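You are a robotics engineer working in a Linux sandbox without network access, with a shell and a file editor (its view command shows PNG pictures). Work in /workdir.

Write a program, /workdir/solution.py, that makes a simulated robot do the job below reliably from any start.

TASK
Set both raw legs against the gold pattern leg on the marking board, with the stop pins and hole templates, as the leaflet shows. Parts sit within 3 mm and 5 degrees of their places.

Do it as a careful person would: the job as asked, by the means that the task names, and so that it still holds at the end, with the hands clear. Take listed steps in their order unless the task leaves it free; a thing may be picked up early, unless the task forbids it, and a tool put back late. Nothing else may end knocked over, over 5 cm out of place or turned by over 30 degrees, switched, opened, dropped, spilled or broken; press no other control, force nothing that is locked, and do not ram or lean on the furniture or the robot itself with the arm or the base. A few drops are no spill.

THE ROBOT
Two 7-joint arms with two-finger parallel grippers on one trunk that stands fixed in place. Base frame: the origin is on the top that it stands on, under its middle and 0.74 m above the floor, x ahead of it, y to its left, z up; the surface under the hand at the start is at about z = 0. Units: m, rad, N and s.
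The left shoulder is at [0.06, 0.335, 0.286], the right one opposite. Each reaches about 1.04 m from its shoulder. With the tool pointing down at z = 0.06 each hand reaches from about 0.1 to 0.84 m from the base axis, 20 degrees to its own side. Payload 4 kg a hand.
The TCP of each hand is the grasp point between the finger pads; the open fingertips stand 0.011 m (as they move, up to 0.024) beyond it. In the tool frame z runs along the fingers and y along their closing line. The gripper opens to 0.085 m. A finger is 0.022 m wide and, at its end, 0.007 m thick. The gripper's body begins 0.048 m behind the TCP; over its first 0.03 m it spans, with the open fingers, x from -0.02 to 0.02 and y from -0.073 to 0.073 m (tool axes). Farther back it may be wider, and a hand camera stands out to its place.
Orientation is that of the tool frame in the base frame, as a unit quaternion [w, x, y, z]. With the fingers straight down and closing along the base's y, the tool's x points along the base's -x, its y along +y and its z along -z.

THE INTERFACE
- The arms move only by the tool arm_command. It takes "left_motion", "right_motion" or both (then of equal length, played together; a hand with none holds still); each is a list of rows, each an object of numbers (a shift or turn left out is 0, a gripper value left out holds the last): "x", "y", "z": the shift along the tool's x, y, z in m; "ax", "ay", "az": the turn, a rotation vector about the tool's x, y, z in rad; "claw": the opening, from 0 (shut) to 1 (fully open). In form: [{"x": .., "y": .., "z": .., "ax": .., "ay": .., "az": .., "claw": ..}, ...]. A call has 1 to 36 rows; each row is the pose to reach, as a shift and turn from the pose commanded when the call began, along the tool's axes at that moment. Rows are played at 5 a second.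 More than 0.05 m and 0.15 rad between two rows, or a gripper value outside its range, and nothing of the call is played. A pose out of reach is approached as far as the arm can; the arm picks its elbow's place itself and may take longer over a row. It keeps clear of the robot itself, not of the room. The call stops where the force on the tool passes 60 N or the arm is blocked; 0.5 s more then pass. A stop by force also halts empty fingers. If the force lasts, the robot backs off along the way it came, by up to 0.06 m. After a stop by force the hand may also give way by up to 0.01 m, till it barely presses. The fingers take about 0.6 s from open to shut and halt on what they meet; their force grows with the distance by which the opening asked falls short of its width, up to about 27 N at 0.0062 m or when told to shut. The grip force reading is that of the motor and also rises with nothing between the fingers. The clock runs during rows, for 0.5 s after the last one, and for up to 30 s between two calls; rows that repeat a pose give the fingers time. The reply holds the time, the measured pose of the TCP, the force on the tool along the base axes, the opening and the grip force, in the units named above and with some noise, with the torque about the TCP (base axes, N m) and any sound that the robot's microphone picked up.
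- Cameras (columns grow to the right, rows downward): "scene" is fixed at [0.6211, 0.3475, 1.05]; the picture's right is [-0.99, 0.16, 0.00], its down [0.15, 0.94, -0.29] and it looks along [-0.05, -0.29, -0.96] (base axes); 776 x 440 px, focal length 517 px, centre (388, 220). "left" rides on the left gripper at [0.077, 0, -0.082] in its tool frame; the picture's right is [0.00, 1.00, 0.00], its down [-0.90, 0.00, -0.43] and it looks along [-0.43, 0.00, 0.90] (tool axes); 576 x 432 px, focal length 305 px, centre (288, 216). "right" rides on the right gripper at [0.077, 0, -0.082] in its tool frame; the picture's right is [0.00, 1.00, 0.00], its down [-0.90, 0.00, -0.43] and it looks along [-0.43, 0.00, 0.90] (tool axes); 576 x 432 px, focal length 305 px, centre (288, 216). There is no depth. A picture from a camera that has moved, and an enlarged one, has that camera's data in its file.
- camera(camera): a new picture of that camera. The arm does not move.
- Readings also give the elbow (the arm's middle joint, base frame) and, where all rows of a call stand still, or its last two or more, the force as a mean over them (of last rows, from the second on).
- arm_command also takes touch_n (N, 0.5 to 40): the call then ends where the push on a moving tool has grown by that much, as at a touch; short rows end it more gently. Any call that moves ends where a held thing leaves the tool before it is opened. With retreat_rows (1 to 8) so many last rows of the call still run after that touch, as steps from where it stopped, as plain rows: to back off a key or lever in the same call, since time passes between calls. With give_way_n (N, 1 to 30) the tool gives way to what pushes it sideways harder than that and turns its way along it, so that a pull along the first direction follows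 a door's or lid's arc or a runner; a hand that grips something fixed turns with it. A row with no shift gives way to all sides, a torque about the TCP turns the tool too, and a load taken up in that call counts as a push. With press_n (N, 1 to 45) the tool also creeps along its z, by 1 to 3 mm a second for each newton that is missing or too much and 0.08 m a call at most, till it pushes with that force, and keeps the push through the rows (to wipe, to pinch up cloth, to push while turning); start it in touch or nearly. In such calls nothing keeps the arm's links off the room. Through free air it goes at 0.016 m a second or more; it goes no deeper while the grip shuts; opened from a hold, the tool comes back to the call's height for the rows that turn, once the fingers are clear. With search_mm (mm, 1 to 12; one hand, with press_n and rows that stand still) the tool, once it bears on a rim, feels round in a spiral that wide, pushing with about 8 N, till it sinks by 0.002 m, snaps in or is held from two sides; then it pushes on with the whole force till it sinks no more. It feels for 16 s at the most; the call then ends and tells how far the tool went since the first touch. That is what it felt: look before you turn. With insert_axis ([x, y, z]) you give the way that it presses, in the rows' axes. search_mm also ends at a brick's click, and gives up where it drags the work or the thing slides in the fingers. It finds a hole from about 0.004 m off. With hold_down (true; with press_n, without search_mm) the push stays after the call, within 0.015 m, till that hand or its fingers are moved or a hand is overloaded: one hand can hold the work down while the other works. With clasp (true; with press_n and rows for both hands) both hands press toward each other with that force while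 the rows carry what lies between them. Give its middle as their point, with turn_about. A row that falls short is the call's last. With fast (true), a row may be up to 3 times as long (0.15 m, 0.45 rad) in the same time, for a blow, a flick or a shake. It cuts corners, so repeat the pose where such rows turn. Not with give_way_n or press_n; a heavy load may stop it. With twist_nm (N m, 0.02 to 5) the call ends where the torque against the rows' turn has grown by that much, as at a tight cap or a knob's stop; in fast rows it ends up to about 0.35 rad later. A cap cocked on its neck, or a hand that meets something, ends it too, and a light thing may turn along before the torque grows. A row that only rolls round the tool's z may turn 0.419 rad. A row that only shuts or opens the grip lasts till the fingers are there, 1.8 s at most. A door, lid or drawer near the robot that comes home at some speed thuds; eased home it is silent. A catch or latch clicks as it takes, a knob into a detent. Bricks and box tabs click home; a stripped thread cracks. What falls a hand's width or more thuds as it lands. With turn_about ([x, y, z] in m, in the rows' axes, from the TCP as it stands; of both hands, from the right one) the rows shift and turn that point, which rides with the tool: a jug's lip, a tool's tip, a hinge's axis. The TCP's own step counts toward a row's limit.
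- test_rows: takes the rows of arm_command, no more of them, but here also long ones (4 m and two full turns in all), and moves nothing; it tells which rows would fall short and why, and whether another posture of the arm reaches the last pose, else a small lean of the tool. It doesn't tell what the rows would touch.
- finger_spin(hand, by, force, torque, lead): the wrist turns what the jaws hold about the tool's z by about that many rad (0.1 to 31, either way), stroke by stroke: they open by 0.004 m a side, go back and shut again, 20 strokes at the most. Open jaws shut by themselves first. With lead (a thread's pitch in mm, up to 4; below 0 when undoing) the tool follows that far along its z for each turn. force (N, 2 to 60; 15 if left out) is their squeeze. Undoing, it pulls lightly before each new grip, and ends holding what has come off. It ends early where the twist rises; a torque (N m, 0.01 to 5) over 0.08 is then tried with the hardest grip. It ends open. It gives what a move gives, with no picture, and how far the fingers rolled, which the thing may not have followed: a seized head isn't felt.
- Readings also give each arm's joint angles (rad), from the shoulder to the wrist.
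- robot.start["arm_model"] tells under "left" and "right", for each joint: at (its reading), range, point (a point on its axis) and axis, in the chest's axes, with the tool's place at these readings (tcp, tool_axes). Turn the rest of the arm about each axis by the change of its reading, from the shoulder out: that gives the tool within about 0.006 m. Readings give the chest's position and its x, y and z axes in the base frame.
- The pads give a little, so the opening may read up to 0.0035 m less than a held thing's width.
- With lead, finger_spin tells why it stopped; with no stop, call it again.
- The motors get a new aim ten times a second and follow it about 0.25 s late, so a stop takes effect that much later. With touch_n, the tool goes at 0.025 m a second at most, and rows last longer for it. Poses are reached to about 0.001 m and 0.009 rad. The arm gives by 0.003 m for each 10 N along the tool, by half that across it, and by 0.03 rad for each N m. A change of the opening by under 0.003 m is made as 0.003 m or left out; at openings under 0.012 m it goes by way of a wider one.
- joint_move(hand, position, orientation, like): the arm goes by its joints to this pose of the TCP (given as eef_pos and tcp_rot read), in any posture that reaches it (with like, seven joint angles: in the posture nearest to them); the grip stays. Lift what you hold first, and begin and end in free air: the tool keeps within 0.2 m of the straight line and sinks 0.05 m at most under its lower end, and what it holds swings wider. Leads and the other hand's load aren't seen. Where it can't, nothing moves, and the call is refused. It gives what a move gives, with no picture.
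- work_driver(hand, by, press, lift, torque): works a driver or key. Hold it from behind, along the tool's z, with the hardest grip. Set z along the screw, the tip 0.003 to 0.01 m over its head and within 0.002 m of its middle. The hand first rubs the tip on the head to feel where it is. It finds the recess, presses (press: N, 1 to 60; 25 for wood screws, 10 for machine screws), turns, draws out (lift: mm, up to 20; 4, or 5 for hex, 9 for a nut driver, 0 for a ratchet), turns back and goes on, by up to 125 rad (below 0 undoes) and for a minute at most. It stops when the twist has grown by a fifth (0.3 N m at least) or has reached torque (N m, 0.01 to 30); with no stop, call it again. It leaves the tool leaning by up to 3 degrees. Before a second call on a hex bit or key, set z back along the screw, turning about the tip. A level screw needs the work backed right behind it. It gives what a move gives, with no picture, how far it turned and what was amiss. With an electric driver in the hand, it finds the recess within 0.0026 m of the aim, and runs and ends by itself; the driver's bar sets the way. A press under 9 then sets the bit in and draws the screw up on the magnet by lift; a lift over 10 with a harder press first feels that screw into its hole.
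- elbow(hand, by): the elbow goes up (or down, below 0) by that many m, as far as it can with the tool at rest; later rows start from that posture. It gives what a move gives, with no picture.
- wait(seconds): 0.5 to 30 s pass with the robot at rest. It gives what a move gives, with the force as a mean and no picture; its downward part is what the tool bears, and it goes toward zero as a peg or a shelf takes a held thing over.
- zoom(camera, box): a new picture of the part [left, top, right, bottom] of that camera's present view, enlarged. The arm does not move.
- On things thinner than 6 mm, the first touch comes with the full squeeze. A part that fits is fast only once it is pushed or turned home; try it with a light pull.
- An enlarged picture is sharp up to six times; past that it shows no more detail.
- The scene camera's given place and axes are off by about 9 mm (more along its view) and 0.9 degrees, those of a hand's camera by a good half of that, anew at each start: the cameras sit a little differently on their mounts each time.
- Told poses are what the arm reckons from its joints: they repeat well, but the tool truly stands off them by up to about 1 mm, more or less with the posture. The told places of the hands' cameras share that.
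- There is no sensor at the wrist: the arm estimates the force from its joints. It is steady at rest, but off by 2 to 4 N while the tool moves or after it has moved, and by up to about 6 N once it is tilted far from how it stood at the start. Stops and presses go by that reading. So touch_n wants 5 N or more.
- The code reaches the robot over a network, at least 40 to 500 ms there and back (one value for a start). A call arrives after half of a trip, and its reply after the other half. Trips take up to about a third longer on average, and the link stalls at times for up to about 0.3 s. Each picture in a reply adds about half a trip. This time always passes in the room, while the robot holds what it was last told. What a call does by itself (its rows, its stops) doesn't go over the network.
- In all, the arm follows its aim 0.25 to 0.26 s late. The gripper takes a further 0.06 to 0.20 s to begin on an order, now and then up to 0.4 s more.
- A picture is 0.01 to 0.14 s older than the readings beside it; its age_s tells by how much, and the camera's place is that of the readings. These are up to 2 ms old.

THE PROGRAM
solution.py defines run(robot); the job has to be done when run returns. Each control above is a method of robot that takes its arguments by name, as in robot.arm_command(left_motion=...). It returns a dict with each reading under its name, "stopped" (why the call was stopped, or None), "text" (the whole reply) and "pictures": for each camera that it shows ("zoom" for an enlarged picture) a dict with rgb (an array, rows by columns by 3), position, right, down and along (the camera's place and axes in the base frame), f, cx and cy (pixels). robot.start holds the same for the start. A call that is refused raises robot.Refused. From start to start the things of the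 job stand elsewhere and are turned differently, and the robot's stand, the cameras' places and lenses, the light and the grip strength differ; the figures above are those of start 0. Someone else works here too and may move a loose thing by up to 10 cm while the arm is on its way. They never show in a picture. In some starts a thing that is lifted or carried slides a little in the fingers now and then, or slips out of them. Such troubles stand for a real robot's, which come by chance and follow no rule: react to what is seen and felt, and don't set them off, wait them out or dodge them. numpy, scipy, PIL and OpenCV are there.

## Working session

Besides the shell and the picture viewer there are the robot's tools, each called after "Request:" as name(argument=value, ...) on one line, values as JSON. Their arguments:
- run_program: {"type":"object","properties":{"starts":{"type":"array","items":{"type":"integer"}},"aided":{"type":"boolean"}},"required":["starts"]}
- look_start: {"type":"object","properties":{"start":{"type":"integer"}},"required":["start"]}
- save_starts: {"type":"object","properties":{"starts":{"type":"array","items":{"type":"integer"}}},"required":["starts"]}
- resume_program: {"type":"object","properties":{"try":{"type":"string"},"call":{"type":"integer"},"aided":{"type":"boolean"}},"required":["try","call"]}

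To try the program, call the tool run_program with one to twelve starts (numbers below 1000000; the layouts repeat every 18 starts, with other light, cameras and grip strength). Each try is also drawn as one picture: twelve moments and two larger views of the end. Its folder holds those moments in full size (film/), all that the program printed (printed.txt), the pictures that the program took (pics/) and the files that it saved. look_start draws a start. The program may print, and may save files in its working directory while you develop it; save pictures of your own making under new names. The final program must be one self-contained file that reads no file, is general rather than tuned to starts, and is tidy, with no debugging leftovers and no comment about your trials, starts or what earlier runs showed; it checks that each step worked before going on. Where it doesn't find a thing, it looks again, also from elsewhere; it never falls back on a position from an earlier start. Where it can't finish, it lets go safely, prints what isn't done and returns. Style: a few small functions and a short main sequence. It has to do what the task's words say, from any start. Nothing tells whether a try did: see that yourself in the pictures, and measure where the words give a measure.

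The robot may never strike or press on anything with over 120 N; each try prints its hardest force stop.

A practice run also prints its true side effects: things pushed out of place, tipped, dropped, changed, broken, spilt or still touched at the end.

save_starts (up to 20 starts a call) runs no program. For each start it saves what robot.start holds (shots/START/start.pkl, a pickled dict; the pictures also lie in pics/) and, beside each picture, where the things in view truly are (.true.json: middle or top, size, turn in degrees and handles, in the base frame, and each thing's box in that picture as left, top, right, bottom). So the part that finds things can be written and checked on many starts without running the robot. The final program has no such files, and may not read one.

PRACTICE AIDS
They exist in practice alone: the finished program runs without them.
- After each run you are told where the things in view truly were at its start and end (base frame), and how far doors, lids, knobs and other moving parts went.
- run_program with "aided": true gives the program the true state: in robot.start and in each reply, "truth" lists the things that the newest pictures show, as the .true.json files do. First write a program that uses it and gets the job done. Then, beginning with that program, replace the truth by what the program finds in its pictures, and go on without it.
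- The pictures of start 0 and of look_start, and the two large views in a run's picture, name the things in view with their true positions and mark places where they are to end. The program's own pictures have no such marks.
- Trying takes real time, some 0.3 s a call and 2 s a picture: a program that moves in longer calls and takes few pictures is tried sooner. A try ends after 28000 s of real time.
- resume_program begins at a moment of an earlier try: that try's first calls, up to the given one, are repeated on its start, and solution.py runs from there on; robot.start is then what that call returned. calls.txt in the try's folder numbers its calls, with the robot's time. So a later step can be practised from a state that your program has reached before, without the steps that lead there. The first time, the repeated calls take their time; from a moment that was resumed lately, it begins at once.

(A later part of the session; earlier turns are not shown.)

```bash
cd /workdir && ls && wc -l src/*.py && cat src/10_geometry.py src/20_things.py
```

```text
aik.py
base.py
bg
build.sh
col.py
colstat.py
dev.py
devhook.py
dims.py
dims2.py
drop.py
e.py
e1.py
e10.py
e11.py
e2.py
e3.py
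e4.py
e5.py
e6.py
e7.py
e8.py
e9.py
ed.py
ev.py
ev1.py
ev2.py
ev3.py
ev4.py
ev5.py
ev6.py
ev6_0.pk
ev6_1.pk
ev6b.py
ev7.py
exp.py
exp_ik.py
exp_ik2.py
exp_survey.py
idstat.py
kin.py
lay.py
lg.sh
lib.py
meas.py
mk.sh
mont.py
none.py
o1.py
o2.py
o3.py
o4.py
o5.py
pics
runs
sh.py
sheet.py
shots
slips.py
solution.py
src
src_ctx2
src_ctx3
src_ctx5
src_ctx7
start0
t.py
t1.py
t2.py
t3.py
t4.py
t5.py
t6.py
t7.py
t8.py
t9.py
tfall.py
ti.py
tplan.py
v
vfail.py
x7.npy
x7b.npy
  147 src/10_geometry.py
  152 src/20_things.py
  289 src/30_planning.py
  246 src/40_vision.py
   93 src/50_arm.py
  239 src/60_bench.py
  209 src/70_job.py
 1375 total
"""Set the pattern leg, two raw legs, two stop pins and two hole templates on the marking board.

Every thing is known by its shape and is found by fitting that shape to edges in the pictures.
Poses are 4 x 4 matrices in the base frame. Shapes are given in mm, all else in m and rad.
"""
from contextlib import suppress
from dataclasses import dataclass, replace
from functools import cache
from itertools import islice, pairwise, product

import cv2
import numpy as np
from numpy.linalg import inv, norm
from scipy.ndimage import gaussian_filter1d
from scipy.spatial import ConvexHull
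from scipy.spatial.transform import Rotation

MM = 0.001


class Trouble(Exception):
    """A step did not work as planned."""


# ---------------------------------------------------------------- geometry

def pose(position=(0, 0, 0), turn=(0, 0, 0)):
    matrix = np.eye(4)
    matrix[:3, :3] = Rotation.from_rotvec(turn).as_matrix()
    matrix[:3, 3] = position
    return matrix


def spin(x=0.0, y=0.0, z=0.0):
    """A turn by degrees about x, then y, then z."""
    return pose(turn=Rotation.from_euler("xyz", [x, y, z], degrees=True).as_rotvec())


def shifted(poses, shift):
    poses = np.array(poses)
    poses[..., :3, 3] += shift
    return poses


def raised(poses, height):
    return shifted(poses, (0, 0, height))


def apply(poses, points):
    return np.atleast_2d(points) @ poses[..., :3, :3].swapaxes(-1, -2) + poses[..., None, :3, 3]


def turn_of(matrix):
    return Rotation.from_matrix(matrix[..., :3, :3]).as_rotvec()


def difference(a, b):
    """Distance and angle between two poses."""
    return norm(a[:3, 3] - b[:3, 3]), norm(turn_of(inv(a) @ b))


def between(a, b, step, turn_step):
    """Evenly spaced poses on the straight way from a to b, without a."""
    distance, angle = difference(a, b)
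    count = int(max(1, np.ceil(distance / step), np.ceil(angle / turn_step)))
    share = np.arange(1, count + 1)[:, None] / count
    poses = shifted(np.tile(a, (count, 1, 1)), share * (b[:3, 3] - a[:3, 3]))
    poses[:, :3, :3] = a[:3, :3] @ Rotation.from_rotvec(share * turn_of(inv(a) @ b)).as_matrix()
    return poses


def unit(vectors):
    return vectors / np.maximum(norm(vectors, axis=-1, keepdims=True), 1e-12)


def box(x, y, z):
    return np.array(list(product(x, y, z)), float)


def circle(x, y, z, radius, corners=24):
    angle = np.arange(corners) * 2 * np.pi / corners
    return np.c_[x + radius * np.cos(angle), y + radius * np.sin(angle), np.full(corners, z)]


def lathe(x, y, *profile):
    return np.vstack([circle(x, y, z, radius) for z, radius in profile])


class Shape:
    """Convex pieces and flat round marks, with their edges cut into short bits."""

    def __init__(self, pieces, marks=(), bit=8):
        self.pieces = [piece * MM for piece in pieces]
        self.corners = np.vstack(self.pieces)
        self.middle = (self.corners.min(0) + self.corners.max(0)) / 2
        self.radius = norm(self.corners - self.middle, axis=1).max()
        hulls = [ConvexHull(piece) for piece in self.pieces]
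        cores = np.array([piece.mean(0) for piece in self.pieces])
        self.balance = np.average(cores, 0, [hull.volume for hull in hulls])
        self.planes = [np.unique(hull.equations.round(7), axis=0) for hull in hulls]
        edges = [(*edge, k) for k, hull in enumerate(hulls) for edge in self.edges_of(hull)]
        for ring in (circle(*mark) * MM for mark in marks):
            edges += [(a, b, (0, 0, 1), (0, 0, 1), -1) for a, b in zip(ring, np.roll(ring, 1, 0))]
        bits = []
        for a, b, left, right, k in edges:
            count = int(np.ceil(norm(b - a) / (bit * MM)))
            bits += [(a + (b - a) * (i + 0.5) / count, (b - a) / count / 2, left, right, (k, k, k)) for i in range(count)]
        bits = np.array(bits)
        at, left, right = bits[:, 0], bits[:, 2] * 0.3 * MM, bits[:, 3] * 0.3 * MM
        flush = (self.distance(at + left - right) < 0) | (self.distance(at - left + right) < 0)
        flush &= self.distance(at + left + right) > 0
        self.at, self.half, self.left, self.right, owner = bits[~flush].swapaxes(0, 1)
        self.owner = owner[:, 0].astype(int)    # the piece of each bit, or -1 for a mark
        bend = (self.left * self.right).sum(1)
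        self.sharp = (bend < 0.8) | (bend > 0.99999)
        self.inner = self.at + 0.4 * (cores[self.owner] - self.at) * (self.owner >= 0)[:, None]
        points = np.vstack([self.corners, self.at, self.inner])
        self.skin = points[np.unique((points / (1.5 * bit * MM)).round(), axis=0, return_index=True)[1]]

    @staticmethod
    def edges_of(hull):
        for i, (triangle, neighbours) in enumerate(zip(hull.simplices, hull.neighbors)):
            for k, j in enumerate(neighbours):
                left, right = hull.equations[[i, j], :3]
                if i < j and left @ right < 0.9999:
                    yield *hull.points[np.delete(triangle, k)], left, right

    def distance(self, points):
        """How far the points are outside the shape; never overstated."""
        return np.min([(p[:, :3] @ points.T + p[:, 3:]).max(0) for p in self.planes], axis=0)

    def hides(self, points, eye):
        hidden = np.zeros(len(points), bool)
        for planes in self.planes:
            height = points @ planes[:, :3].T + planes[:, 3] + MM
            slope = (eye - points) @ planes[:, :3].T + 1e-12
            enter = np.where(slope < 0, -height / slope, 0).max(1)
            leave = np.where(slope > 0, -height / slope, 1).min(1)
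            hidden |= enter.clip(0, 1) < leave.clip(0, 1)
        return hidden

    def outline(self, eye):
        """The edge bits that show from the eye, which is given in the shape's frame."""
        sight = unit(eye - self.at)
        facing = np.sort([(self.left * sight).sum(1), (self.right * sight).sum(1)], axis=0)
        shown = np.flatnonzero((facing[0] < 0) & (facing[1] > 0) | self.sharp & (facing[0] > 0.2))
        return shown[~self.hides(self.at[shown], eye)]


# ---------------------------------------------------------------- the things of the job

@dataclass(eq=False)
class Kind:
    name: str
    shape: Shape
    colour: str = ""
    rests: tuple = (np.eye(4),)     # the ways in which it can lie on the table
    turns: int = 1                  # how often it looks the same in a turn about its own z
    grips: tuple = ()
    sink: float = 0.0               # how deep it goes into its seat
    lean: float = 90.0              # how far the tool may lean when it is seated, in degrees
    weight: float = 0.0             # in N, where it matters
    ends: tuple = ()                # pairs of a light and a dark point, by which its ends are told apart


@dataclass(eq=False)
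class Thing:
    kind: Kind
    pose: np.ndarray

    @property
    def middle(self):
        return apply(self.pose, self.kind.shape.middle)[0]

    @property
    def skin(self):
        return apply(self.pose, self.kind.shape.skin)

    def moved(self, motion):
        return Thing(self.kind, motion @ self.pose)


@dataclass(eq=False)
class Grip:
    pose: np.ndarray                # of the tool, in the thing's frame
    width: float
    cost: float


def fingertip(gap):
    """How far the fingertips stand beyond the TCP."""
    return np.interp(gap, [0.016, 0.042, 0.060, 0.085], [0.0242, 0.022, 0.0189, 0.0108])


def place(x, y, z, *turn):
    return pose(np.array([x, y, z]) * MM) @ spin(*turn)


def grips(frame, width, yaws, tilts, depth, sides=(0,), cost=0.0):
    """Grips from the frame's z side. Its origin lies on the pads by depth from the tips and by side from their middle."""
    return [Grip(frame @ spin(180, tilt, yaw) @ place(side, 0, depth - fingertip(width * MM) / MM),
                 width * MM, cost + abs(side) / 20) for yaw, tilt, side in product(yaws, tilts, sides)]


def low_grips(frame, width, yaws, cost):
    """Grips across a rod along the frame's z that leave the fingers clear of what the rod lies on."""
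    return [grip for tilt in np.radians([30, 45, 60, 75, 90]) for grip in grips(
        frame, width, yaws, np.degrees([tilt, -tilt]), (6.4 - 11 * np.cos(tilt)) / np.sin(tilt), cost=cost)]


def lying(shape, *turns):
    return [raised(turn, -apply(turn, shape.corners)[:, 2].min()) for turn in turns]


def leg(name, colour, cut, holes):
    bar, length, edge = (-47.8, -32.2), (-47.8, 47.8), 41.75
    plate = [(-47.8, -47.8), (edge, -47.8), (edge, edge - cut), (edge - cut, edge), (-47.8, edge)]
    shape = Shape([box(bar, bar, (0, 177.8)), box(length, bar, (0, 15.8)), box(bar, length, (0, 15.8)),
                   np.array([(x, y, z) for x, y in plate for z in (0, 3)])], holes)
    yaws = range(0, 360, 90)
    holds = (grips(place(-40, -40, 160), 16, yaws, [0], 14, sides=(0, -6, 6))
             + grips(place(-40, -40, 160), 16, yaws, (-15, 15), 14, sides=(0, -10, 10))
             + grips(place(-40, -40, 145), 16, yaws, (-30, 30, -45, 45, -60, 60, -75, 75), 19))
    for height in (60, 85, 110):
        holds += low_grips(place(-40, -40, height), 16, yaws, 7)
    for bar_end in (place(-40, 30, 8, -90), place(30, -40, 8, -90, 0, -90)):
        holds += grips(bar_end, 16, (0, 180), range(-60, 61, 20), 14, cost=7)
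    return Kind(name, shape, colour, lying(shape, spin(), spin(x=90), spin(y=-90)), 1, holds, 9 * MM, 20, 8)


def pin():
    shape = Shape([lathe(0, 0, (14, 8), (54.5, 8), (56, 6.5)), lathe(0, 0, (0, 3.5), (2, 5), (14, 5))], bit=5)
    holds = grips(place(0, 0, 47), 16, [0], (0, -15, 15, -30, 30, -45, 45), 10)
    for height, width, cost in [(44, 16, 1), (54, 16, 4), (30, 16, 3), (2, 10, 6)]:
        holds += low_grips(place(0, 0, height), width, [0], cost)
    for depth, cost in [(5, 3), (2, 5)]:
        holds += grips(place(0, 0, 28, 90), 56, (0, 180), [0], depth, (0, -6, 6, -10, 10), cost)
    return Kind("stop pin", shape, "dark", lying(shape, spin(), spin(y=90)), 24, holds, 14 * MM,
                ends=[((0, 0, 7), (0, 0, 49))])


def template():
    feet = [box((-9, 9), (17 * side, 20.9 * side), (0, 10)) for side in (-1, 1)]
    shape = Shape([box((-9, 9), (-20.9, 20.9), (10, 22)), *feet, lathe(0, 8.2, (3, 1), (5, 2), (10, 2))],
                  [(0, 8.2, 22, 3.7), (0, -8.2, 22, 6.1), (0, -8.2, 22, 4.1)], bit=4)
    upright, around = range(-45, 46, 15), range(-180, 180, 15)
    holds = (grips(place(0, 0, 16), 42, (0, 180), upright, 7) + grips(place(0, 0, 17), 18, (90, 270), upright, 5, cost=0.5)
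             + grips(place(0, 0, 16), 18, (90, 270), around, 3, cost=2))
    for depth, cost in [(-1, 2), (-5, 4)]:
        holds += grips(place(0, 0, 11), 42, (0, 180), around, depth, cost=cost)
    rests = lying(shape, spin(), spin(y=90), spin(y=-90), spin(x=180), spin(x=90), spin(x=-90))
    dot_and_bush, peg_and_hole = ((0, 8, 22), (0, -8, 22)), ((0, 8, 4), (0, -8, 10))
    return Kind("hole template", shape, "red", rests, 1, holds, 10 * MM, ends=[dot_and_bush, peg_and_hole])


def board():
    tops = [((-93.3, -88.8), (-58.4, -30.4)), ((-100.9, -94.8), (-12.5, 19.5)), ((102.1, 108.2), (-14.5, 1.5))]
    stops = [np.vstack([box(x, y, [24.1]), box(np.add(x, (-2, 2)), np.add(y, (-2, 2)), (16, 22.1))])
             for top in tops for x, y in (top, top[::-1])]
    dowel = lathe(-59.4, -59.4, (16, 3.25), (23, 3.25), (26, 1.5))
    holes = [(12.05, 80.2, 15.2, 5.5), (80.2, 12.05, 15.2, 5.5)]
    washers = [(x, y, 17.4, 8) for x, y in product((-106.1, 106.1), repeat=2)]
    slab = box((-119.4, 119.4), (-119.4, 119.4), (0, 16))
    return Kind("marking board", Shape([slab, dowel, *stops], holes + washers), "blue")


def leaflet():
    sheet = np.array([(x, y, z) for x, z in [(-96.5, 0), (96.5, 0), (53.5, 265)] for y in (-210, 210)], float)
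    return Kind("leaflet", Shape([sheet], bit=20), "pale")


GOLD = leg("gold pattern leg", "gold", 16.3, [(15, 15, 3, 3.75), (36, -40, 16, 2.5), (-40, 36, 16, 2.5)])
RAW = leg("raw leg", "grey", 0, [])
PIN, TEMPLATE, BOARD, LEAFLET = pin(), template(), board(), leaflet()
BLOCK = Kind("pin block", Shape([box((-50, 50), (-22, 22), (0, 22))], [(-25, 0, 22, 5.5), (25, 0, 22, 5.5)], 5),
             "wood", turns=2)
WALL = Kind("wall", Shape([box((0, 500), (-1500, 1500), (0, 1500))], bit=1000))
FOLDED_ARM = Kind("folded arm", Shape([box((-55, 55), (-55, 55), (0, 50)), box((-55, 55), (-110, 110), (50, 470))], bit=1000))
STAND = Kind("robot's stand", Shape([
    lathe(0, 0, (0, 50), (85, 50)), box((-105, 72), (-27, 27), (85, 112)),
    np.vstack([circle(0, 0, 110, 22), circle(-215, 0, 1000, 22)]),
    *[lathe(60, y, (0, 57), (335, 57)) for y in (-330, 330)]], bit=1000))


@dataclass(eq=False)
class Step:
    name: str
    kind: Kind
    place: np.ndarray               # in the board's frame, whose x points to the leaflet
    bias: tuple = (0, 0, 0)         # mm off the place, away from other parts and toward the chamfers


STEPS = [Step("gold pattern leg", GOLD, place(-44.4, -44.4, 16, 0, 0, 180)),
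         Step("left raw leg", RAW, place(-44.4, 51.6, 16, 0, 0, 90), (-0.6, 0.6, 0)),
         Step("far raw leg", RAW, place(51.6, -44.4, 16, 0, 0, -90), (0.6, -0.6, 0)),
         Step("left stop pin", PIN, place(12.05, 80.2, 2), (0.6, 0, 0)),
         Step("far stop pin", PIN, place(80.2, 12.05, 2), (0, 0.6, 0)),
         Step("near hole template", TEMPLATE, place(-80.4, 3.6, 22, 0, 0, 180)),
         Step("right hole template", TEMPLATE, place(3.6, -80.4, 22, 0, 0, 90))]
```

```bash
cd /workdir && cat src/30_planning.py
```

```text
# ---------------------------------------------------------------- reach and free room

UPPER_ARM, FOREARM, WRIST_TO_TCP = 0.4208, 0.3145, 0.3095
ARM_WEIGHTS, SHOULDER_TORQUE = (17.2, 20.6, 10.6), 34.0     # N as if at the elbow, the wrist and the TCP; N m
CAMERA = pose((0.077, 0, -0.082)) @ spin(y=-25.5) @ spin(z=90)
BACK_OFF = pose((0, 0, -0.06))
FINGER_ROOM, LIFT = 10 * MM, 32 * MM
ALOFT = 0.3                         # above this height the hand is over all things
LINKS = np.array([link for link in product((-1, 0, 1), repeat=4) if 0 < norm(link) < 2])
RANDOM = np.random.default_rng(0)


def posture(shoulder, tools):
    """Joint angles with the elbow up, the elbow and wrist points, and how far the nearest limit is."""
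    wrist = tools[:, :3, 3] - WRIST_TO_TCP * tools[:, :3, 2]
    x, y, z = (wrist - shoulder).T
    out, span, heading = np.hypot(x, y), np.sqrt(x * x + y * y + z * z), np.arctan2(y, x)
    bend = np.arccos(np.clip((span**2 - UPPER_ARM**2 - FOREARM**2) / (2 * UPPER_ARM * FOREARM), -1, 1))
    lean = np.arctan2(out, z) - np.arctan2(FOREARM * np.sin(bend), UPPER_ARM + FOREARM * np.cos(bend))
    elbow = shoulder + UPPER_ARM * np.c_[np.sin(lean) * x / out, np.sin(lean) * y / out, np.cos(lean)]
    side, ahead = np.c_[-y, x, 0 * z] / out[:, None], unit(wrist - elbow)
    hand = np.stack([np.cross(side, ahead), side, ahead], axis=1) @ tools[:, :3, :3]
    twist, nod = np.arctan2(hand[:, 1, 2], hand[:, 0, 2]), np.arccos(hand[:, 2, 2].clip(-1, 1))
    roll = np.arctan2(-hand[:, 2, 1], hand[:, 2, 0])
    palm_to_shoulders = norm((abs(tools[:, :3, 3] - 0.095 * tools[:, :3, 2]) - abs(shoulder))[:, :2], axis=1)
    slack = np.min([2.48 - bend, bend - 0.3, 1.95 - nod, nod - 0.2, 1.8 - abs(twist), 2.75 - abs(roll),
                    2.4 - abs(heading), 5 * (out - 0.15), 20 * (palm_to_shoulders - 0.115)], axis=0)
    return np.c_[heading, lean, 0 * lean, bend, twist, nod, roll], elbow, wrist, slack


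def strain(shoulder, tools, weight):
    """The share of the shoulder's strength that it takes to hold up the arm and that weight at each tool pose."""
    _, elbow, wrist, _ = posture(shoulder, tools)
    levers = np.array([elbow, wrist, tools[:, :3, 3]]) - shoulder
    return norm(levers.T[:2] @ np.add(ARM_WEIGHTS, (0, 0, weight)), axis=0) / SHOULDER_TORQUE


def filled(x, y, z, radius):
    """Balls (x, y, z, radius) that fill a box given in mm."""
    axes = [np.linspace(a + radius, b - radius, int(np.ceil((b - a - 2 * radius) / (1.6 * radius))) + 1)
            for a, b in (x, y, z)]
    return box(*axes) @ np.eye(3, 4) * MM + (0, 0, 0, radius * MM)


@cache
def hand_balls(gap):
    """The hand in its tool frame, as balls; all but the fingers with room to spare."""
    y, tip = gap / 2 / MM, fingertip(gap) / MM
    finger = np.vstack([filled((-11, 11), (y, y + 7), (tip - 38, tip), 3.5),
                        filled((-11, 11), (y, y + 10), (tip - 24, tip - 8), 5),
                        filled((-11, 11), (y, y + 14), (tip - 44, tip - 18), 7),
                        filled((-14, 14), (y + 2, y + 34), (tip - 66, tip - 36), 14),
                        filled((-20, 20), (25, 77), (-100, -38), 20)])
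    body = [filled((-28, 28), (-45, 45), (-110, -46), 28), filled((-46, 46), (-46, 46), (-265, -85), 46),
            filled((-54, 54), (-54, 54), (-364, -230), 54), filled((30, 92), (-54, 54), (-188, -130), 29),
            filled((55, 105), (-25, 25), (-135, -73), 25)]
    return np.vstack([finger, finger * (1, -1, 1, 1), *body])


@cache
def hand_in_view(gap):
    """What the hand hides from its own camera."""
    y, tip = gap / 2 / MM - 1.5, fingertip(gap) / MM
    finger = np.vstack([box((-14, 14), (y, y + 17), [tip + 3]), box((-18, 18), (y, y + 44), [tip - 36]),
                        box((-24, 24), (max(y - 25, 5), 85), [-65])])
    return Kind("hand", Shape([finger, finger * (1, -1, 1), box((-28, 28), (-50, 50), (-70, -46))], bit=1000))


def clearance(balls, things):
    """For each set of balls, the least distance to the table and the things, up to 3 cm."""
    flat = balls.reshape(-1, 4)
    x, y, z, radii = np.float32(flat.T).copy()
    room, reach = np.minimum(z - radii, 0.03), radii + 0.03
    lows, highs = np.array([x, y, z]) - reach, np.array([x, y, z]) + reach
    for thing in things:
        corners = np.float32(apply(thing.pose, thing.kind.shape.corners))[..., None]
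        near = np.flatnonzero(((lows < corners.max(0)) & (highs > corners.min(0))).all(0))
        if len(near):
            distance = thing.kind.shape.distance(apply(inv(thing.pose), flat[near, :3])) - radii[near]
            room[near] = np.minimum(room[near], distance)
    return room.reshape(balls.shape[:-1]).min(-1)


def robot_balls(shoulder, tools, gap, load=None):
    """Hand, load and arm at each of the tool poses. The load's pose is in the tool frame."""
    balls = hand_balls(round(gap, 3))
    if load:
        balls = np.vstack([balls, load.skin @ np.eye(3, 4)])
    _, elbow, wrist, _ = posture(shoulder, tools)
    share = np.linspace(0, 1, 6)[:, None, None]
    links = np.vstack([elbow + share * (wrist - elbow), elbow + 0.45 * share * (shoulder - elbow)]).swapaxes(0, 1)
    sway = 0.03 * (tools[:, 2, 3:] < ALOFT) * np.r_[0 * balls[:, 3], np.linspace(1, 0, 6), np.linspace(1, 0.5, 6)]
    radii = np.r_[balls[:, 3], np.linspace(0.09, 0.06, 6), np.linspace(0.09, 0.07, 6)] + sway
    return np.dstack([np.concatenate([apply(tools, balls[:, :3]), links], axis=1), radii])


def effort(shoulder, tools, gap, things, load=None):
    """How awkward each tool pose is: infinite if it is out of reach or touches something."""
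    slack = posture(shoulder, tools)[3]
    room = np.zeros(len(tools))
    if (slack > 0).any():
        room[slack > 0] = clearance(robot_balls(shoulder, tools[slack > 0], gap, load), things)
    return np.where(room > 1 * MM, 0.006 / (room + 1e-9) + (0.5 - slack).clip(0), np.inf)


def lattice(shoulder, start, goal):
    """Tool poses by four whole numbers: swing about the shoulder, reach, height and turn. The start is at zero.

    Returns the function that gives the poses, and the numbers of the goal."""
    x, y, z = (np.array([start[:3, 3], goal[:3, 3]]) - shoulder).T
    first, last = np.c_[np.arctan2(y, x), np.hypot(x, y), z, (0, 1)]
    turn = turn_of(pose(turn=(0, 0, first[0] - last[0])) @ goal @ inv(start))

    def poses(changes, rounds):
        heading, out, up, share = (first + changes).T
        swing = Rotation.from_rotvec(np.outer(changes[:, 0] + 2 * np.pi * rounds * share, (0, 0, 1)))
        tools = np.tile(start, (len(changes), 1, 1))
        tools[:, :3, :3] = (swing * Rotation.from_rotvec(np.outer(share, turn))).as_matrix() @ start[:3, :3]
        tools[:, :3, 3] = shoulder + np.c_[out * np.cos(heading), out * np.sin(heading), up]
        return tools

    roll = posture(shoulder, poses(np.linspace(0 * first, last - first, 40), 0))[0][:, 6]
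    rounds = round((np.unwrap(roll)[-1] - roll[-1]) / (2 * np.pi))
    mesh = np.array([0.05, 0.022, 0.025, 0.22 / max(norm(turn + (0, 0, 2 * np.pi * rounds)), 0.22)])
    end = ((last - first) / mesh).round().astype(int)
    end[3] = max(end[3], 1)

    def nodes(numbers):
        share = np.where(end != 0, numbers / np.where(end, end, 1), numbers[:, 3:] / end[3]).clip(0, 1)
        return poses(numbers * mesh + share * (last - first - end * mesh), rounds)

    return nodes, end


def carrying(shoulder, tools, load, things):
    """How bad a fall of the load would be from each tool pose; infinite where the arm cannot hold it up."""
    height = apply(tools, load.skin)[..., 2].min(1)
    ground = apply(tools, load.middle) * (1, 1, 0) @ np.eye(3, 4) + (0, 0, 0.06, 0.03)
    harm = 15 * height + 30 * (0.03 - clearance(ground, things))
    return np.where(strain(shoulder, tools, load.kind.weight) < 1, harm, np.inf)


def cheapest_path(tolls, toll_of, first, last, limit):
    """The cheapest chain of cells of the array from first to last, by A* search. Unknown tolls are asked for."""
    def cells(indices):
        return np.transpose(np.unravel_index(indices, tolls.shape))

    flat, links = tolls.reshape(-1), LINKS @ tolls.strides // tolls.itemsize
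    start, goal = np.ravel_multi_index(np.transpose([first, last]), tolls.shape)
    spent, before, front = np.full(flat.size, np.inf), np.zeros(flat.size, int), np.array([start])
    spent[start] = asked = 0
    while len(front) and asked < 50000:
        ahead = norm(cells(front) - last, axis=1)
        outlook = spent[front] + 2.2 * ahead
        if outlook.min() >= min(spent[goal], limit):
            break
        now, front = np.split(front[outlook.argsort()], [2 + len(front) // 30])
        near = now[:, None] + links
        fresh = np.unique(near[np.isnan(flat[near])])
        flat[fresh], asked = toll_of(cells(fresh)) if len(fresh) else 0, asked + len(fresh)
        costs = spent[now, None] + flat[near] * norm(LINKS, axis=1)
        better = np.argwhere(costs < spent[near])
        better = tuple(better[np.argsort(-costs[tuple(better.T)])].T)
        spent[near[better]], before[near[better]] = costs[better], now[better[0]]
        front = np.union1d(front, near[better])
    path = [goal]
    while path[0] != start and np.isfinite(spent[goal]):
        path.insert(0, before[path[0]])
    return cells(path), spent[goal]


def find_way(shoulder, start, goal, gap, things, load=None, limit=np.inf):
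    """Poses from start to goal that keep clear of the things, closer together where it is tight, and their cost."""
    if load:                        # a fallen leg may reach under the leaflet
        skin = load.moved(start).skin @ np.eye(3, 4)
        things = [thing for thing in things if thing.kind is not LEAFLET or clearance(skin, [thing]) > 0]
    nodes, end = lattice(shoulder, start, goal)
    origin = (12, 12, 2, 1) - np.minimum(end, 0)
    tolls = np.pad(np.full(abs(end) + (23, 23, 13, 1), np.nan), 1, constant_values=np.inf)

    def toll_of(cells):
        tools = nodes(cells - origin)
        costs = effort(shoulder, tools, gap, things, load)
        return 0.3 + costs + 5 * costs**2 + (carrying(shoulder, tools, load, things) if load else 0)

    cramped, blocked = np.isinf(effort(shoulder, np.array([start, goal]), gap, things, load))
    for _ in range(0 if blocked else 12):
        path, cost = cheapest_path(tolls, toll_of, origin, origin + end, limit)
        if np.isinf(cost):
            break
        stretches = [between(a, b, 0.008, 0.04) for a, b in pairwise(nodes(path - origin))]
        costs = [effort(shoulder, stretch, gap, things, load) for stretch in stretches]
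        bad = [k for k in range(int(cramped), len(costs)) if np.isinf(costs[k]).any()]
        if not bad:
            way = np.vstack(stretches)
            return way[(np.hstack(costs) > 0.6) | (np.arange(len(way))[::-1] % 3 == 0)], cost
        tolls[tuple(path[max(bad[0], 1)])] = np.inf
    return None, np.inf


def lift_off(shoulder, tool, gap, things, load):
    """The tool pose at which the load can be lifted: this one, or one to which it can be drawn over the table."""
    inward = unit((shoulder - tool[:3, 3]) * (1, 1, 0))
    for distance, heading in product(np.arange(0, 0.25, 0.02), (0, 20, -20, 40, -40, 60, -60)):
        goal = shifted(tool, apply(spin(z=heading), distance * inward)[0])
        way = raised(between(tool, goal, 0.01, 1), 4 * MM)
        if (strain(shoulder, raised(goal[None], LIFT), load.kind.weight) < 0.99
                and (not distance or np.isfinite(effort(shoulder, way, gap, things, load)).all())):
            return goal
    raise Trouble(f"the {load.kind.name} stands too far out")


@dataclass
class Move:
    """One way to take a thing and set it down at a goal."""
    arm: "Arm"
    thing: Thing
    grip: Grip                      # in the frame of the thing as it lies
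    goal: np.ndarray
    cost: float
    step: Step = None               # the step whose place the goal is, if any

    @property
    def tool(self):
        return self.thing.pose @ self.grip.pose


def same_turns(kind):
    return np.array([spin(z=360 * k / kind.turns) for k in range(kind.turns)])


def grip_costs(arm, kind, at, things, lean=90):
    """For each of its like turns and each grip, how awkward it is to come to or leave a thing at that pose."""
    tools = at @ same_turns(kind)[:, None] @ np.array([grip.pose for grip in kind.grips])
    widths, down = np.array([grip.width for grip in kind.grips]), -tools[..., 2, 2]
    slant = abs(tools[..., 2, 1])
    lever = norm((apply(tools, (0, 0, 0.012)) - apply(at, kind.shape.balance))[..., 0, :2], axis=-1)
    costs = np.where((slant < 0.4) & (down > np.cos(np.radians(lean))) & (lever < 0.08),
                     3 * (1 - down) + 4 * slant + (lever / 0.03)**3, np.inf)
    costs += 60 * (strain(arm.shoulder, tools.reshape(-1, 4, 4), kind.weight).reshape(costs.shape) - 0.96).clip(0)
    costs += sum(3 * np.exp(-(((tools - tried) * (2, 2, 2, 15))**2).sum((2, 3))) for tried in arm.tried)
    things = things + [Thing(FOLDED_ARM, pose(arm.shoulder * (1, -1, 1)))]
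    with_it = things + [Thing(kind, at)]
    for width in set(widths):
        for step, lift, gap, around in [(np.eye(4), 0, width + FINGER_ROOM, with_it), (np.eye(4), 0, width, things),
                                        (np.eye(4), LIFT, width, things), (BACK_OFF, 0, width + FINGER_ROOM, with_it)]:
            left = (widths == width) & np.isfinite(costs)
            if left.any():
                costs[left] += effort(arm.shoulder, raised(tools[left] @ step, lift), gap, around) / 2
    return costs


def free_spots(kind, things, board, count):
    """Random poses in which a thing of that kind could lie on the table with room around it."""
    found = []
    while len(found) < count:
        rest = kind.rests[max(RANDOM.integers(-1, len(kind.rests)), 0)]
        spot = board.pose @ pose(RANDOM.uniform((-0.3, -0.42, 0), (0.16, 0.42, 0))) @ spin(z=RANDOM.uniform(0, 360)) @ rest
        if clearance(apply(spot, kind.shape.skin) * (1, 1, 0) @ np.eye(3, 4) + (0, 0, 0.05, 0.02), things) > 0.025:
            found.append(spot)
    return found


def moves(arms, thing, goal, things, spots):
    """The easiest moves of the thing to the goal; or, with spots, to one of those from which it can get there."""
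    kind, turns, places = thing.kind, same_turns(thing.kind), np.array([goal, *spots])
    own = np.array([grip.cost for grip in kind.grips])
    taking = np.array([grip_costs(arm, kind, thing.pose, things) for arm in arms]) + own
    if np.isinf(taking).all():
        return
    setting = np.array([[grip_costs(arm, kind, at, things, 90 if count else kind.lean) for arm in arms]
                        for count, at in enumerate(places)])
    easiest, onward = setting.min(2), np.r_[0, np.full(len(spots), np.inf)]
    for _ in range(3 if spots else 0):
        onward[1:] = 10 + (easiest[1:] + own + (easiest + onward[:, None, None]).min(0)).min((1, 2))
    onward += [4 * difference(thing.pose, at)[0] + 10 * difference(at, goal)[0] for at in places]
    onward[0] += np.inf if spots else 0
    goals = places[:, None, None] @ turns @ inv(turns)[:, None]
    turning = 0.2 * norm(turn_of((inv(thing.pose) @ goals).reshape(-1, 4, 4)), axis=1).reshape(goals.shape[:3])
    total = taking[:, :, None] + setting[:, :, None] + (turning + onward[:, None, None])[:, None, ..., None]
    while np.isfinite(total.min()):
        at, arm, taken, put, grip = best = np.unravel_index(total.argmin(), total.shape)
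        yield Move(arms[arm], thing, replace(kind.grips[grip], pose=turns[taken] @ kind.grips[grip].pose),
                   goals[at, taken, put], total[best])
        total[at, arm] += 0.3
        total[at, arm, :, :, grip] += 0.5
        total[best] = np.inf
```

```bash
cd /workdir && cat src/40_vision.py
```

```text
# ---------------------------------------------------------------- seeing

TONES = np.float32([[1 / 3, 1, 0], [1 / 3, -1, 1], [1 / 3, 0, -1]])


def smoothed(rgb):
    return cv2.GaussianBlur(rgb.astype(np.float32), (0, 0), 0.8) + 10


def tones(rgb):
    """Brightness, redness and yellowness, as logarithms so that shadows keep their colour."""
    return np.log(smoothed(rgb)) @ TONES


def wood_tone(rgb):
    pixels = tones(rgb)[::3, ::3].reshape(-1, 3)
    return np.median(pixels[(pixels[:, 1] > 0.08) & (pixels[:, 2] > 0.1)], axis=0)


def sample(image, pixels):
    flat = pixels.reshape(len(pixels), -1, 2).astype(np.float32)
    return cv2.remap(image, flat, None, cv2.INTER_LINEAR).reshape(pixels.shape[:-1] + image.shape[2:])


class View:
    """A picture from a hand camera, with what is known to be in the way of things in it."""

    def __init__(self, picture, mount, wood, hand):
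        axes = np.transpose([picture["right"], picture["down"], picture["along"]])
        self.told = pose(picture["position"], turn_of(axes))
        self.pose = self.told @ mount
        self.focal, self.centre = picture["f"], np.array([picture["cx"], picture["cy"]]) - 0.5
        self.size = np.array(picture["rgb"].shape[1::-1])
        self.shades, self.image = smoothed(picture["rgb"]), tones(picture["rgb"]) - np.float32(wood)
        self.image[..., 0] -= np.median(self.image[..., 0])
        self.hand = hand

    @property
    def eye(self):
        return self.pose[:3, 3]

    def pixels(self, points):
        seen = (points - self.eye) @ self.pose[:3, :3]
        return seen[..., :2] / np.maximum(seen[..., 2:], 0.01) * self.focal + self.centre

    def scale(self, point):
        """Pixels to a metre at that point."""
        return self.focal / norm(point - self.eye)

    def shows(self, points, things):
        pixels = self.pixels(points)
        shown = ((pixels > 3) & (pixels < self.size - 4)).all(1)
        for thing in [self.hand] + things:
            back = inv(thing.pose)
            shown[shown] = ~thing.kind.shape.hides(apply(back, points[shown]), apply(back, self.eye)[0])
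        return shown

    def outline(self, thing, things):
        """The edge bits of the thing that this picture should show."""
        bits = thing.kind.shape.outline(apply(inv(thing.pose), self.eye)[0])
        return bits[self.shows(apply(thing.pose, thing.kind.shape.at[bits]), things)]

    def colour(self, name):
        """How well each pixel has that colour, from 0 to 1."""
        light, red, yellow = cv2.split(self.image)
        grey = np.minimum((-red - yellow - 0.17) / 0.1, np.minimum(-yellow - 0.04, red + 0.36) / 0.05)
        fits = {"blue": lambda: np.minimum(-red - 0.28, -yellow - 0.25) / 0.08,
                "gold": lambda: np.minimum(yellow - red - 0.1, -red - 0.01) / 0.05,
                "red": lambda: np.minimum(red - 0.8 * yellow - 0.12, red + 0.04) / 0.12,
                "grey": lambda: grey,
                "dark": lambda: np.minimum(np.minimum(-light / 4 - red - yellow - 0.2, 2 * red + 0.72) / 0.12, (0.25 - light) / 0.3),
                "pale": lambda: np.minimum((light - 0.1) / 0.2, np.minimum(-red - 0.06, red + 0.36) / 0.05),
                "wood": lambda: np.minimum((light - 0.06) / 0.15, (0.09 - abs(red)) / 0.04)}
        return fits[name]().clip(0, 1)


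EDGE_WEIGHTS = np.float32([1, 2, 2])
RESTING = (0.01, 0.01, 1e-5, 1e-5, 1e-5, 0.2)
UNSURE = (0.01, 0.01, 0.008, 0.01, 0.01, 0.2)
FALLEN = (0.008, 0.008, 0.002, 0.12, 0.12, 0.2)
ASKEW = (0.003, 0.003, 0.003, 0.05, 0.05, 0.05)
BOLTED = (0.003, 0.003, 0.002, 0.004, 0.004, 0.005)
HELD = (0.004, 0.002, 0.004, 0.015, 0.06, 0.03)
STARTS = np.vstack([np.zeros(6), RANDOM.normal(size=(23, 6))])


def edge_profiles(view, ends, reach):
    """For bits between two pixel ends: their middles, normals, and the edge strength along each normal."""
    middle, along = ends.mean(0), ends[1] - ends[0]
    normal = unit(along[:, ::-1] * (-1, 1))
    offsets = np.arange(-reach - 1, reach + 2)
    line = middle[:, None] + np.linspace(-0.45, 0.45, 5)[:, None] * along[:, None]
    values = sample(view.shades, line[:, :, None] + offsets[:, None] * normal[:, None, None]).mean(1)
    values = values / (values.mean(1, keepdims=True) + 1) @ TONES
    return middle, normal, norm((values[:, 2:] - values[:, :-2]) * EDGE_WEIGHTS, axis=2)


def match_edges(view, thing, bits, within):
    """The likeliest edge for each bit within about that distance: its pixel, normal and weight."""
    shape, sigma = thing.kind.shape, max(within * view.scale(thing.middle), 1.2)
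    ends = view.pixels(apply(thing.pose, shape.at[bits] + shape.half[bits] * [[[-1]], [[1]]]))
    reach = int(2.5 * sigma) + 1
    middle, normal, strength = edge_profiles(view, ends, reach)
    before, here, after = strength[:, :-2], strength[:, 1:-1], strength[:, 2:]
    offsets = np.arange(1 - reach, reach) + 0.5 * (after - before) / np.maximum(2 * here - before - after, 1e-6)
    merit = ((here >= before) & (here > after)) * here**2 / (here**2 + 0.12**2) * np.exp(-0.5 * (offsets / sigma)**2)
    best = np.arange(len(bits)), (merit * here**0.3).argmax(1)
    length = np.minimum(norm(ends[1] - ends[0], axis=1) / view.scale(thing.middle) / (4 * MM), 1)
    return middle + normal * offsets[best][:, None].clip(-reach, reach), normal, merit[best], length


def fit(scene, spread, things, first):
    """Fit the numbers x, each about 0 +- spread, so that the (view, thing) pairs of scene(x) match the pictures."""
    x, spread = np.zeros(len(spread)), np.asarray(spread)
    bits = [view.outline(thing, things) for view, thing in scene(x)]
    for within in np.geomspace(first, 0.3 * MM, 8) if any(map(len, bits)) else ():
        edges = [match_edges(*pair, shown, within) if len(shown) else None for pair, shown in zip(scene(x), bits)]

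        def misses(x):
            return np.concatenate([
                ((view.pixels(apply(thing.pose, thing.kind.shape.at[shown])) - edge[0]) * edge[1]).sum(1)
                / max(0.5 * within * view.scale(thing.middle), 0.7)
                for (view, thing), shown, edge in zip(scene(x), bits, edges) if edge])

        miss, trust = misses(x), np.concatenate([edge[2] * edge[3] for edge in edges if edge])
        slopes = np.transpose([misses(x + step) - miss for step in np.diag(spread) / 100]) * 100
        step = np.zeros(len(x))
        for _ in range(5):
            weighted = slopes.T * trust / (1 + (miss + slopes @ step)**2) / 4
            step = -np.linalg.solve(weighted @ slopes + np.eye(len(x)), weighted @ miss + x / spread)
        x = x + step * spread
    return x


def offset(views, group, things, spread, first, frame):
    """The motion that brings the group of things to where the pictures show it, spread along the frame's axes."""
    def motion(x):
        return frame @ pose(x[:3], x[3:]) @ inv(frame)

    def scene(x):
        shift = motion(x)
        return [(view, thing.moved(shift)) for view in views for thing in group]

    return motion(fit(scene, spread, things, first))


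def refine(views, thing, things, spread, first=2 * MM):
    return thing.moved(offset(views, [thing], things, spread, first, pose(thing.middle)))


def lower_parts(*things):
    points = np.vstack([thing.skin for thing in things])
    return points[points[:, 2] < points[:, 2].min() + 0.09]


def right_way_round(view, thing):
    """From -1 to 1: whether the thing's light end shows lighter than its dark end, on the side that faces the eye."""
    if not thing.kind.ends:
        return 0.0
    ends = np.array(thing.kind.ends[0 if apply(inv(thing.pose), view.eye)[0, 2] > 0.06 else -1]) * MM
    light, dark = sample(view.image, view.pixels(apply(thing.pose, ends)))[:, 0]
    return np.clip(light - dark, -1, 1)


def quality(view, thing, things, share=0.15):
    """How well the thing shows where it is thought to be, from 0 to 1, if that share of its outline is in sight."""
    shape, bits = thing.kind.shape, view.outline(thing, things)
    if len(bits) < max(share * len(shape.outline(apply(inv(thing.pose), view.eye)[0])), 10):
        return 0.0
    _, _, merit, length = match_edges(view, thing, bits, 0.5 * MM)
    owner = shape.owner[bits]
    pieces = [owner == k for k in range(len(shape.pieces)) if (owner == k).mean() > 0.12]
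    if not pieces:
        return 0.0
    weakest = min(np.average(merit[piece], weights=length[piece]) for piece in pieces)
    colour = sample(view.colour(thing.kind.colour), view.pixels(apply(thing.pose, shape.inner[bits[owner >= 0]]))).mean()
    return np.average(merit, weights=length) * min(1.0, colour / 0.4) * min(1.0, 0.4 + 2 * weakest)


def best_fit(views, thing, things, spread, frame, share=0.15):
    """Of fits from many starts around the thing's pose, the one that suits the last view best; and how well."""
    marks = {}
    for start in STARTS * spread:
        guess = thing.moved(frame @ pose(start[:3], start[3:]) @ inv(frame))
        found = guess.moved(offset(views, [guess], things, spread, 4 * MM, frame))
        marks[found] = quality(views[-1], found, things, share)
    found = max(marks, key=lambda found: marks[found] - 12 * norm(found.skin - thing.skin, axis=1).mean())
    return found, marks[found]


def edge_maps(view, step):
    """Edge strength for eight directions, spread out by the step in pixels."""
    image = cv2.GaussianBlur(view.image * EDGE_WEIGHTS, (0, 0), max(step / 4, 0.3))
    dx, dy = (cv2.Sobel(image, -1, k, 1 - k) * max(step / 4, 1) / 4 for k in (1, 0))
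    strength = (dx * dx + dy * dy).sum(2)
    angle = np.arctan2(2 * (dx * dy).sum(2), (dx * dx - dy * dy).sum(2))
    strength = strength / (strength + 0.15**2)
    wide = np.ones((int(step) | 1,) * 2)
    maps = np.array([cv2.GaussianBlur(cv2.dilate(strength * np.exp(4 * np.cos(angle - k * np.pi / 4) - 4), wide),
                                      (0, 0), step / 3) for k in range(8)])
    return maps - 0.5 * np.array([cv2.blur(one, (int(8 * step),) * 2) for one in maps])


def search(view, kind, rests, spot, reach, things):
    """Poses near the spot, in any of those rests and yaws, that suit the picture best."""
    shape = kind.shape
    step = max(shape.radius / 25, reach / 12)
    grid = box(*[np.arange(-reach, reach + MM / 10, step)] * 2, [0])
    edges, colour = edge_maps(view, max(step * view.scale(spot), 1)), view.colour(kind.colour)
    found = []
    for rest in rests:
        yaws = 360 / (kind.turns if rest[2, 2] > 0.9 else 1)
        for yaw in np.arange(0, yaws, np.degrees(2 * step / shape.radius)):
            at = spin(z=yaw) @ rest
            at = shifted(at, (spot - apply(at, shape.balance)[0]) * (1, 1, 0))
            bits = view.outline(Thing(kind, at), things)
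            if len(bits) < 12:
                continue
            length = norm(shape.half[bits], axis=1).cumsum()
            bits = bits[np.searchsorted(length, np.linspace(0, length[-1], 90))]
            points = apply(at, shape.at[bits])
            along = view.pixels(apply(at, shape.at[bits] + shape.half[bits])) - view.pixels(points)
            way = (np.arctan2(along[:, 1], along[:, 0]) * 8 / np.pi + 4).round().astype(int) % 8
            u, v = view.pixels(points + grid[:, None]).round().clip(0, view.size - 1).astype(int).transpose(2, 0, 1)
            inner = sample(colour, view.pixels(apply(at, shape.inner[bits[::2]]) + grid[:, None]))
            score = edges[way, v, u].mean(1) + 0.3 * inner.mean(1)
            found.append((score.max(), Thing(kind, shifted(at, grid[score.argmax()]))))
    best = [thing for _, thing in sorted(found, key=lambda pair: -pair[0])[:5]]
    return best + [thing.moved(pose(thing.middle) @ spin(z=180) @ pose(-thing.middle)) for thing in best[:3]], step


def spots(view, kind, centre, things, floor):
    """Places around the centre, just over the floor, with a patch of the kind's colour and size."""
    cell = max(kind.shape.radius / 12, 3 * MM)
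    axis = np.arange(-0.45, 0.45, cell)
    points = box(axis, axis, [min(kind.shape.middle[2], 0.015)]) + centre * (1, 1, 0)
    points[:, 2] += floor(points)
    colour = sample(view.colour(kind.colour), view.pixels(points).reshape(len(axis), -1, 2)).ravel()
    colour[colour > 0] *= view.shows(points[colour > 0], things)
    size = np.ptp(kind.shape.corners, axis=0)[:2].mean() / cell
    near, far = (cv2.GaussianBlur(colour.reshape(len(axis), -1), (0, 0), size * k) for k in (0.35, 1.0))
    score = near - 0.8 * far
    peaks = np.flatnonzero((score == cv2.dilate(score, np.ones((int(size) | 1,) * 2))) & (score > 0.1))
    return points[peaks[np.argsort(-score.ravel()[peaks])]]
```

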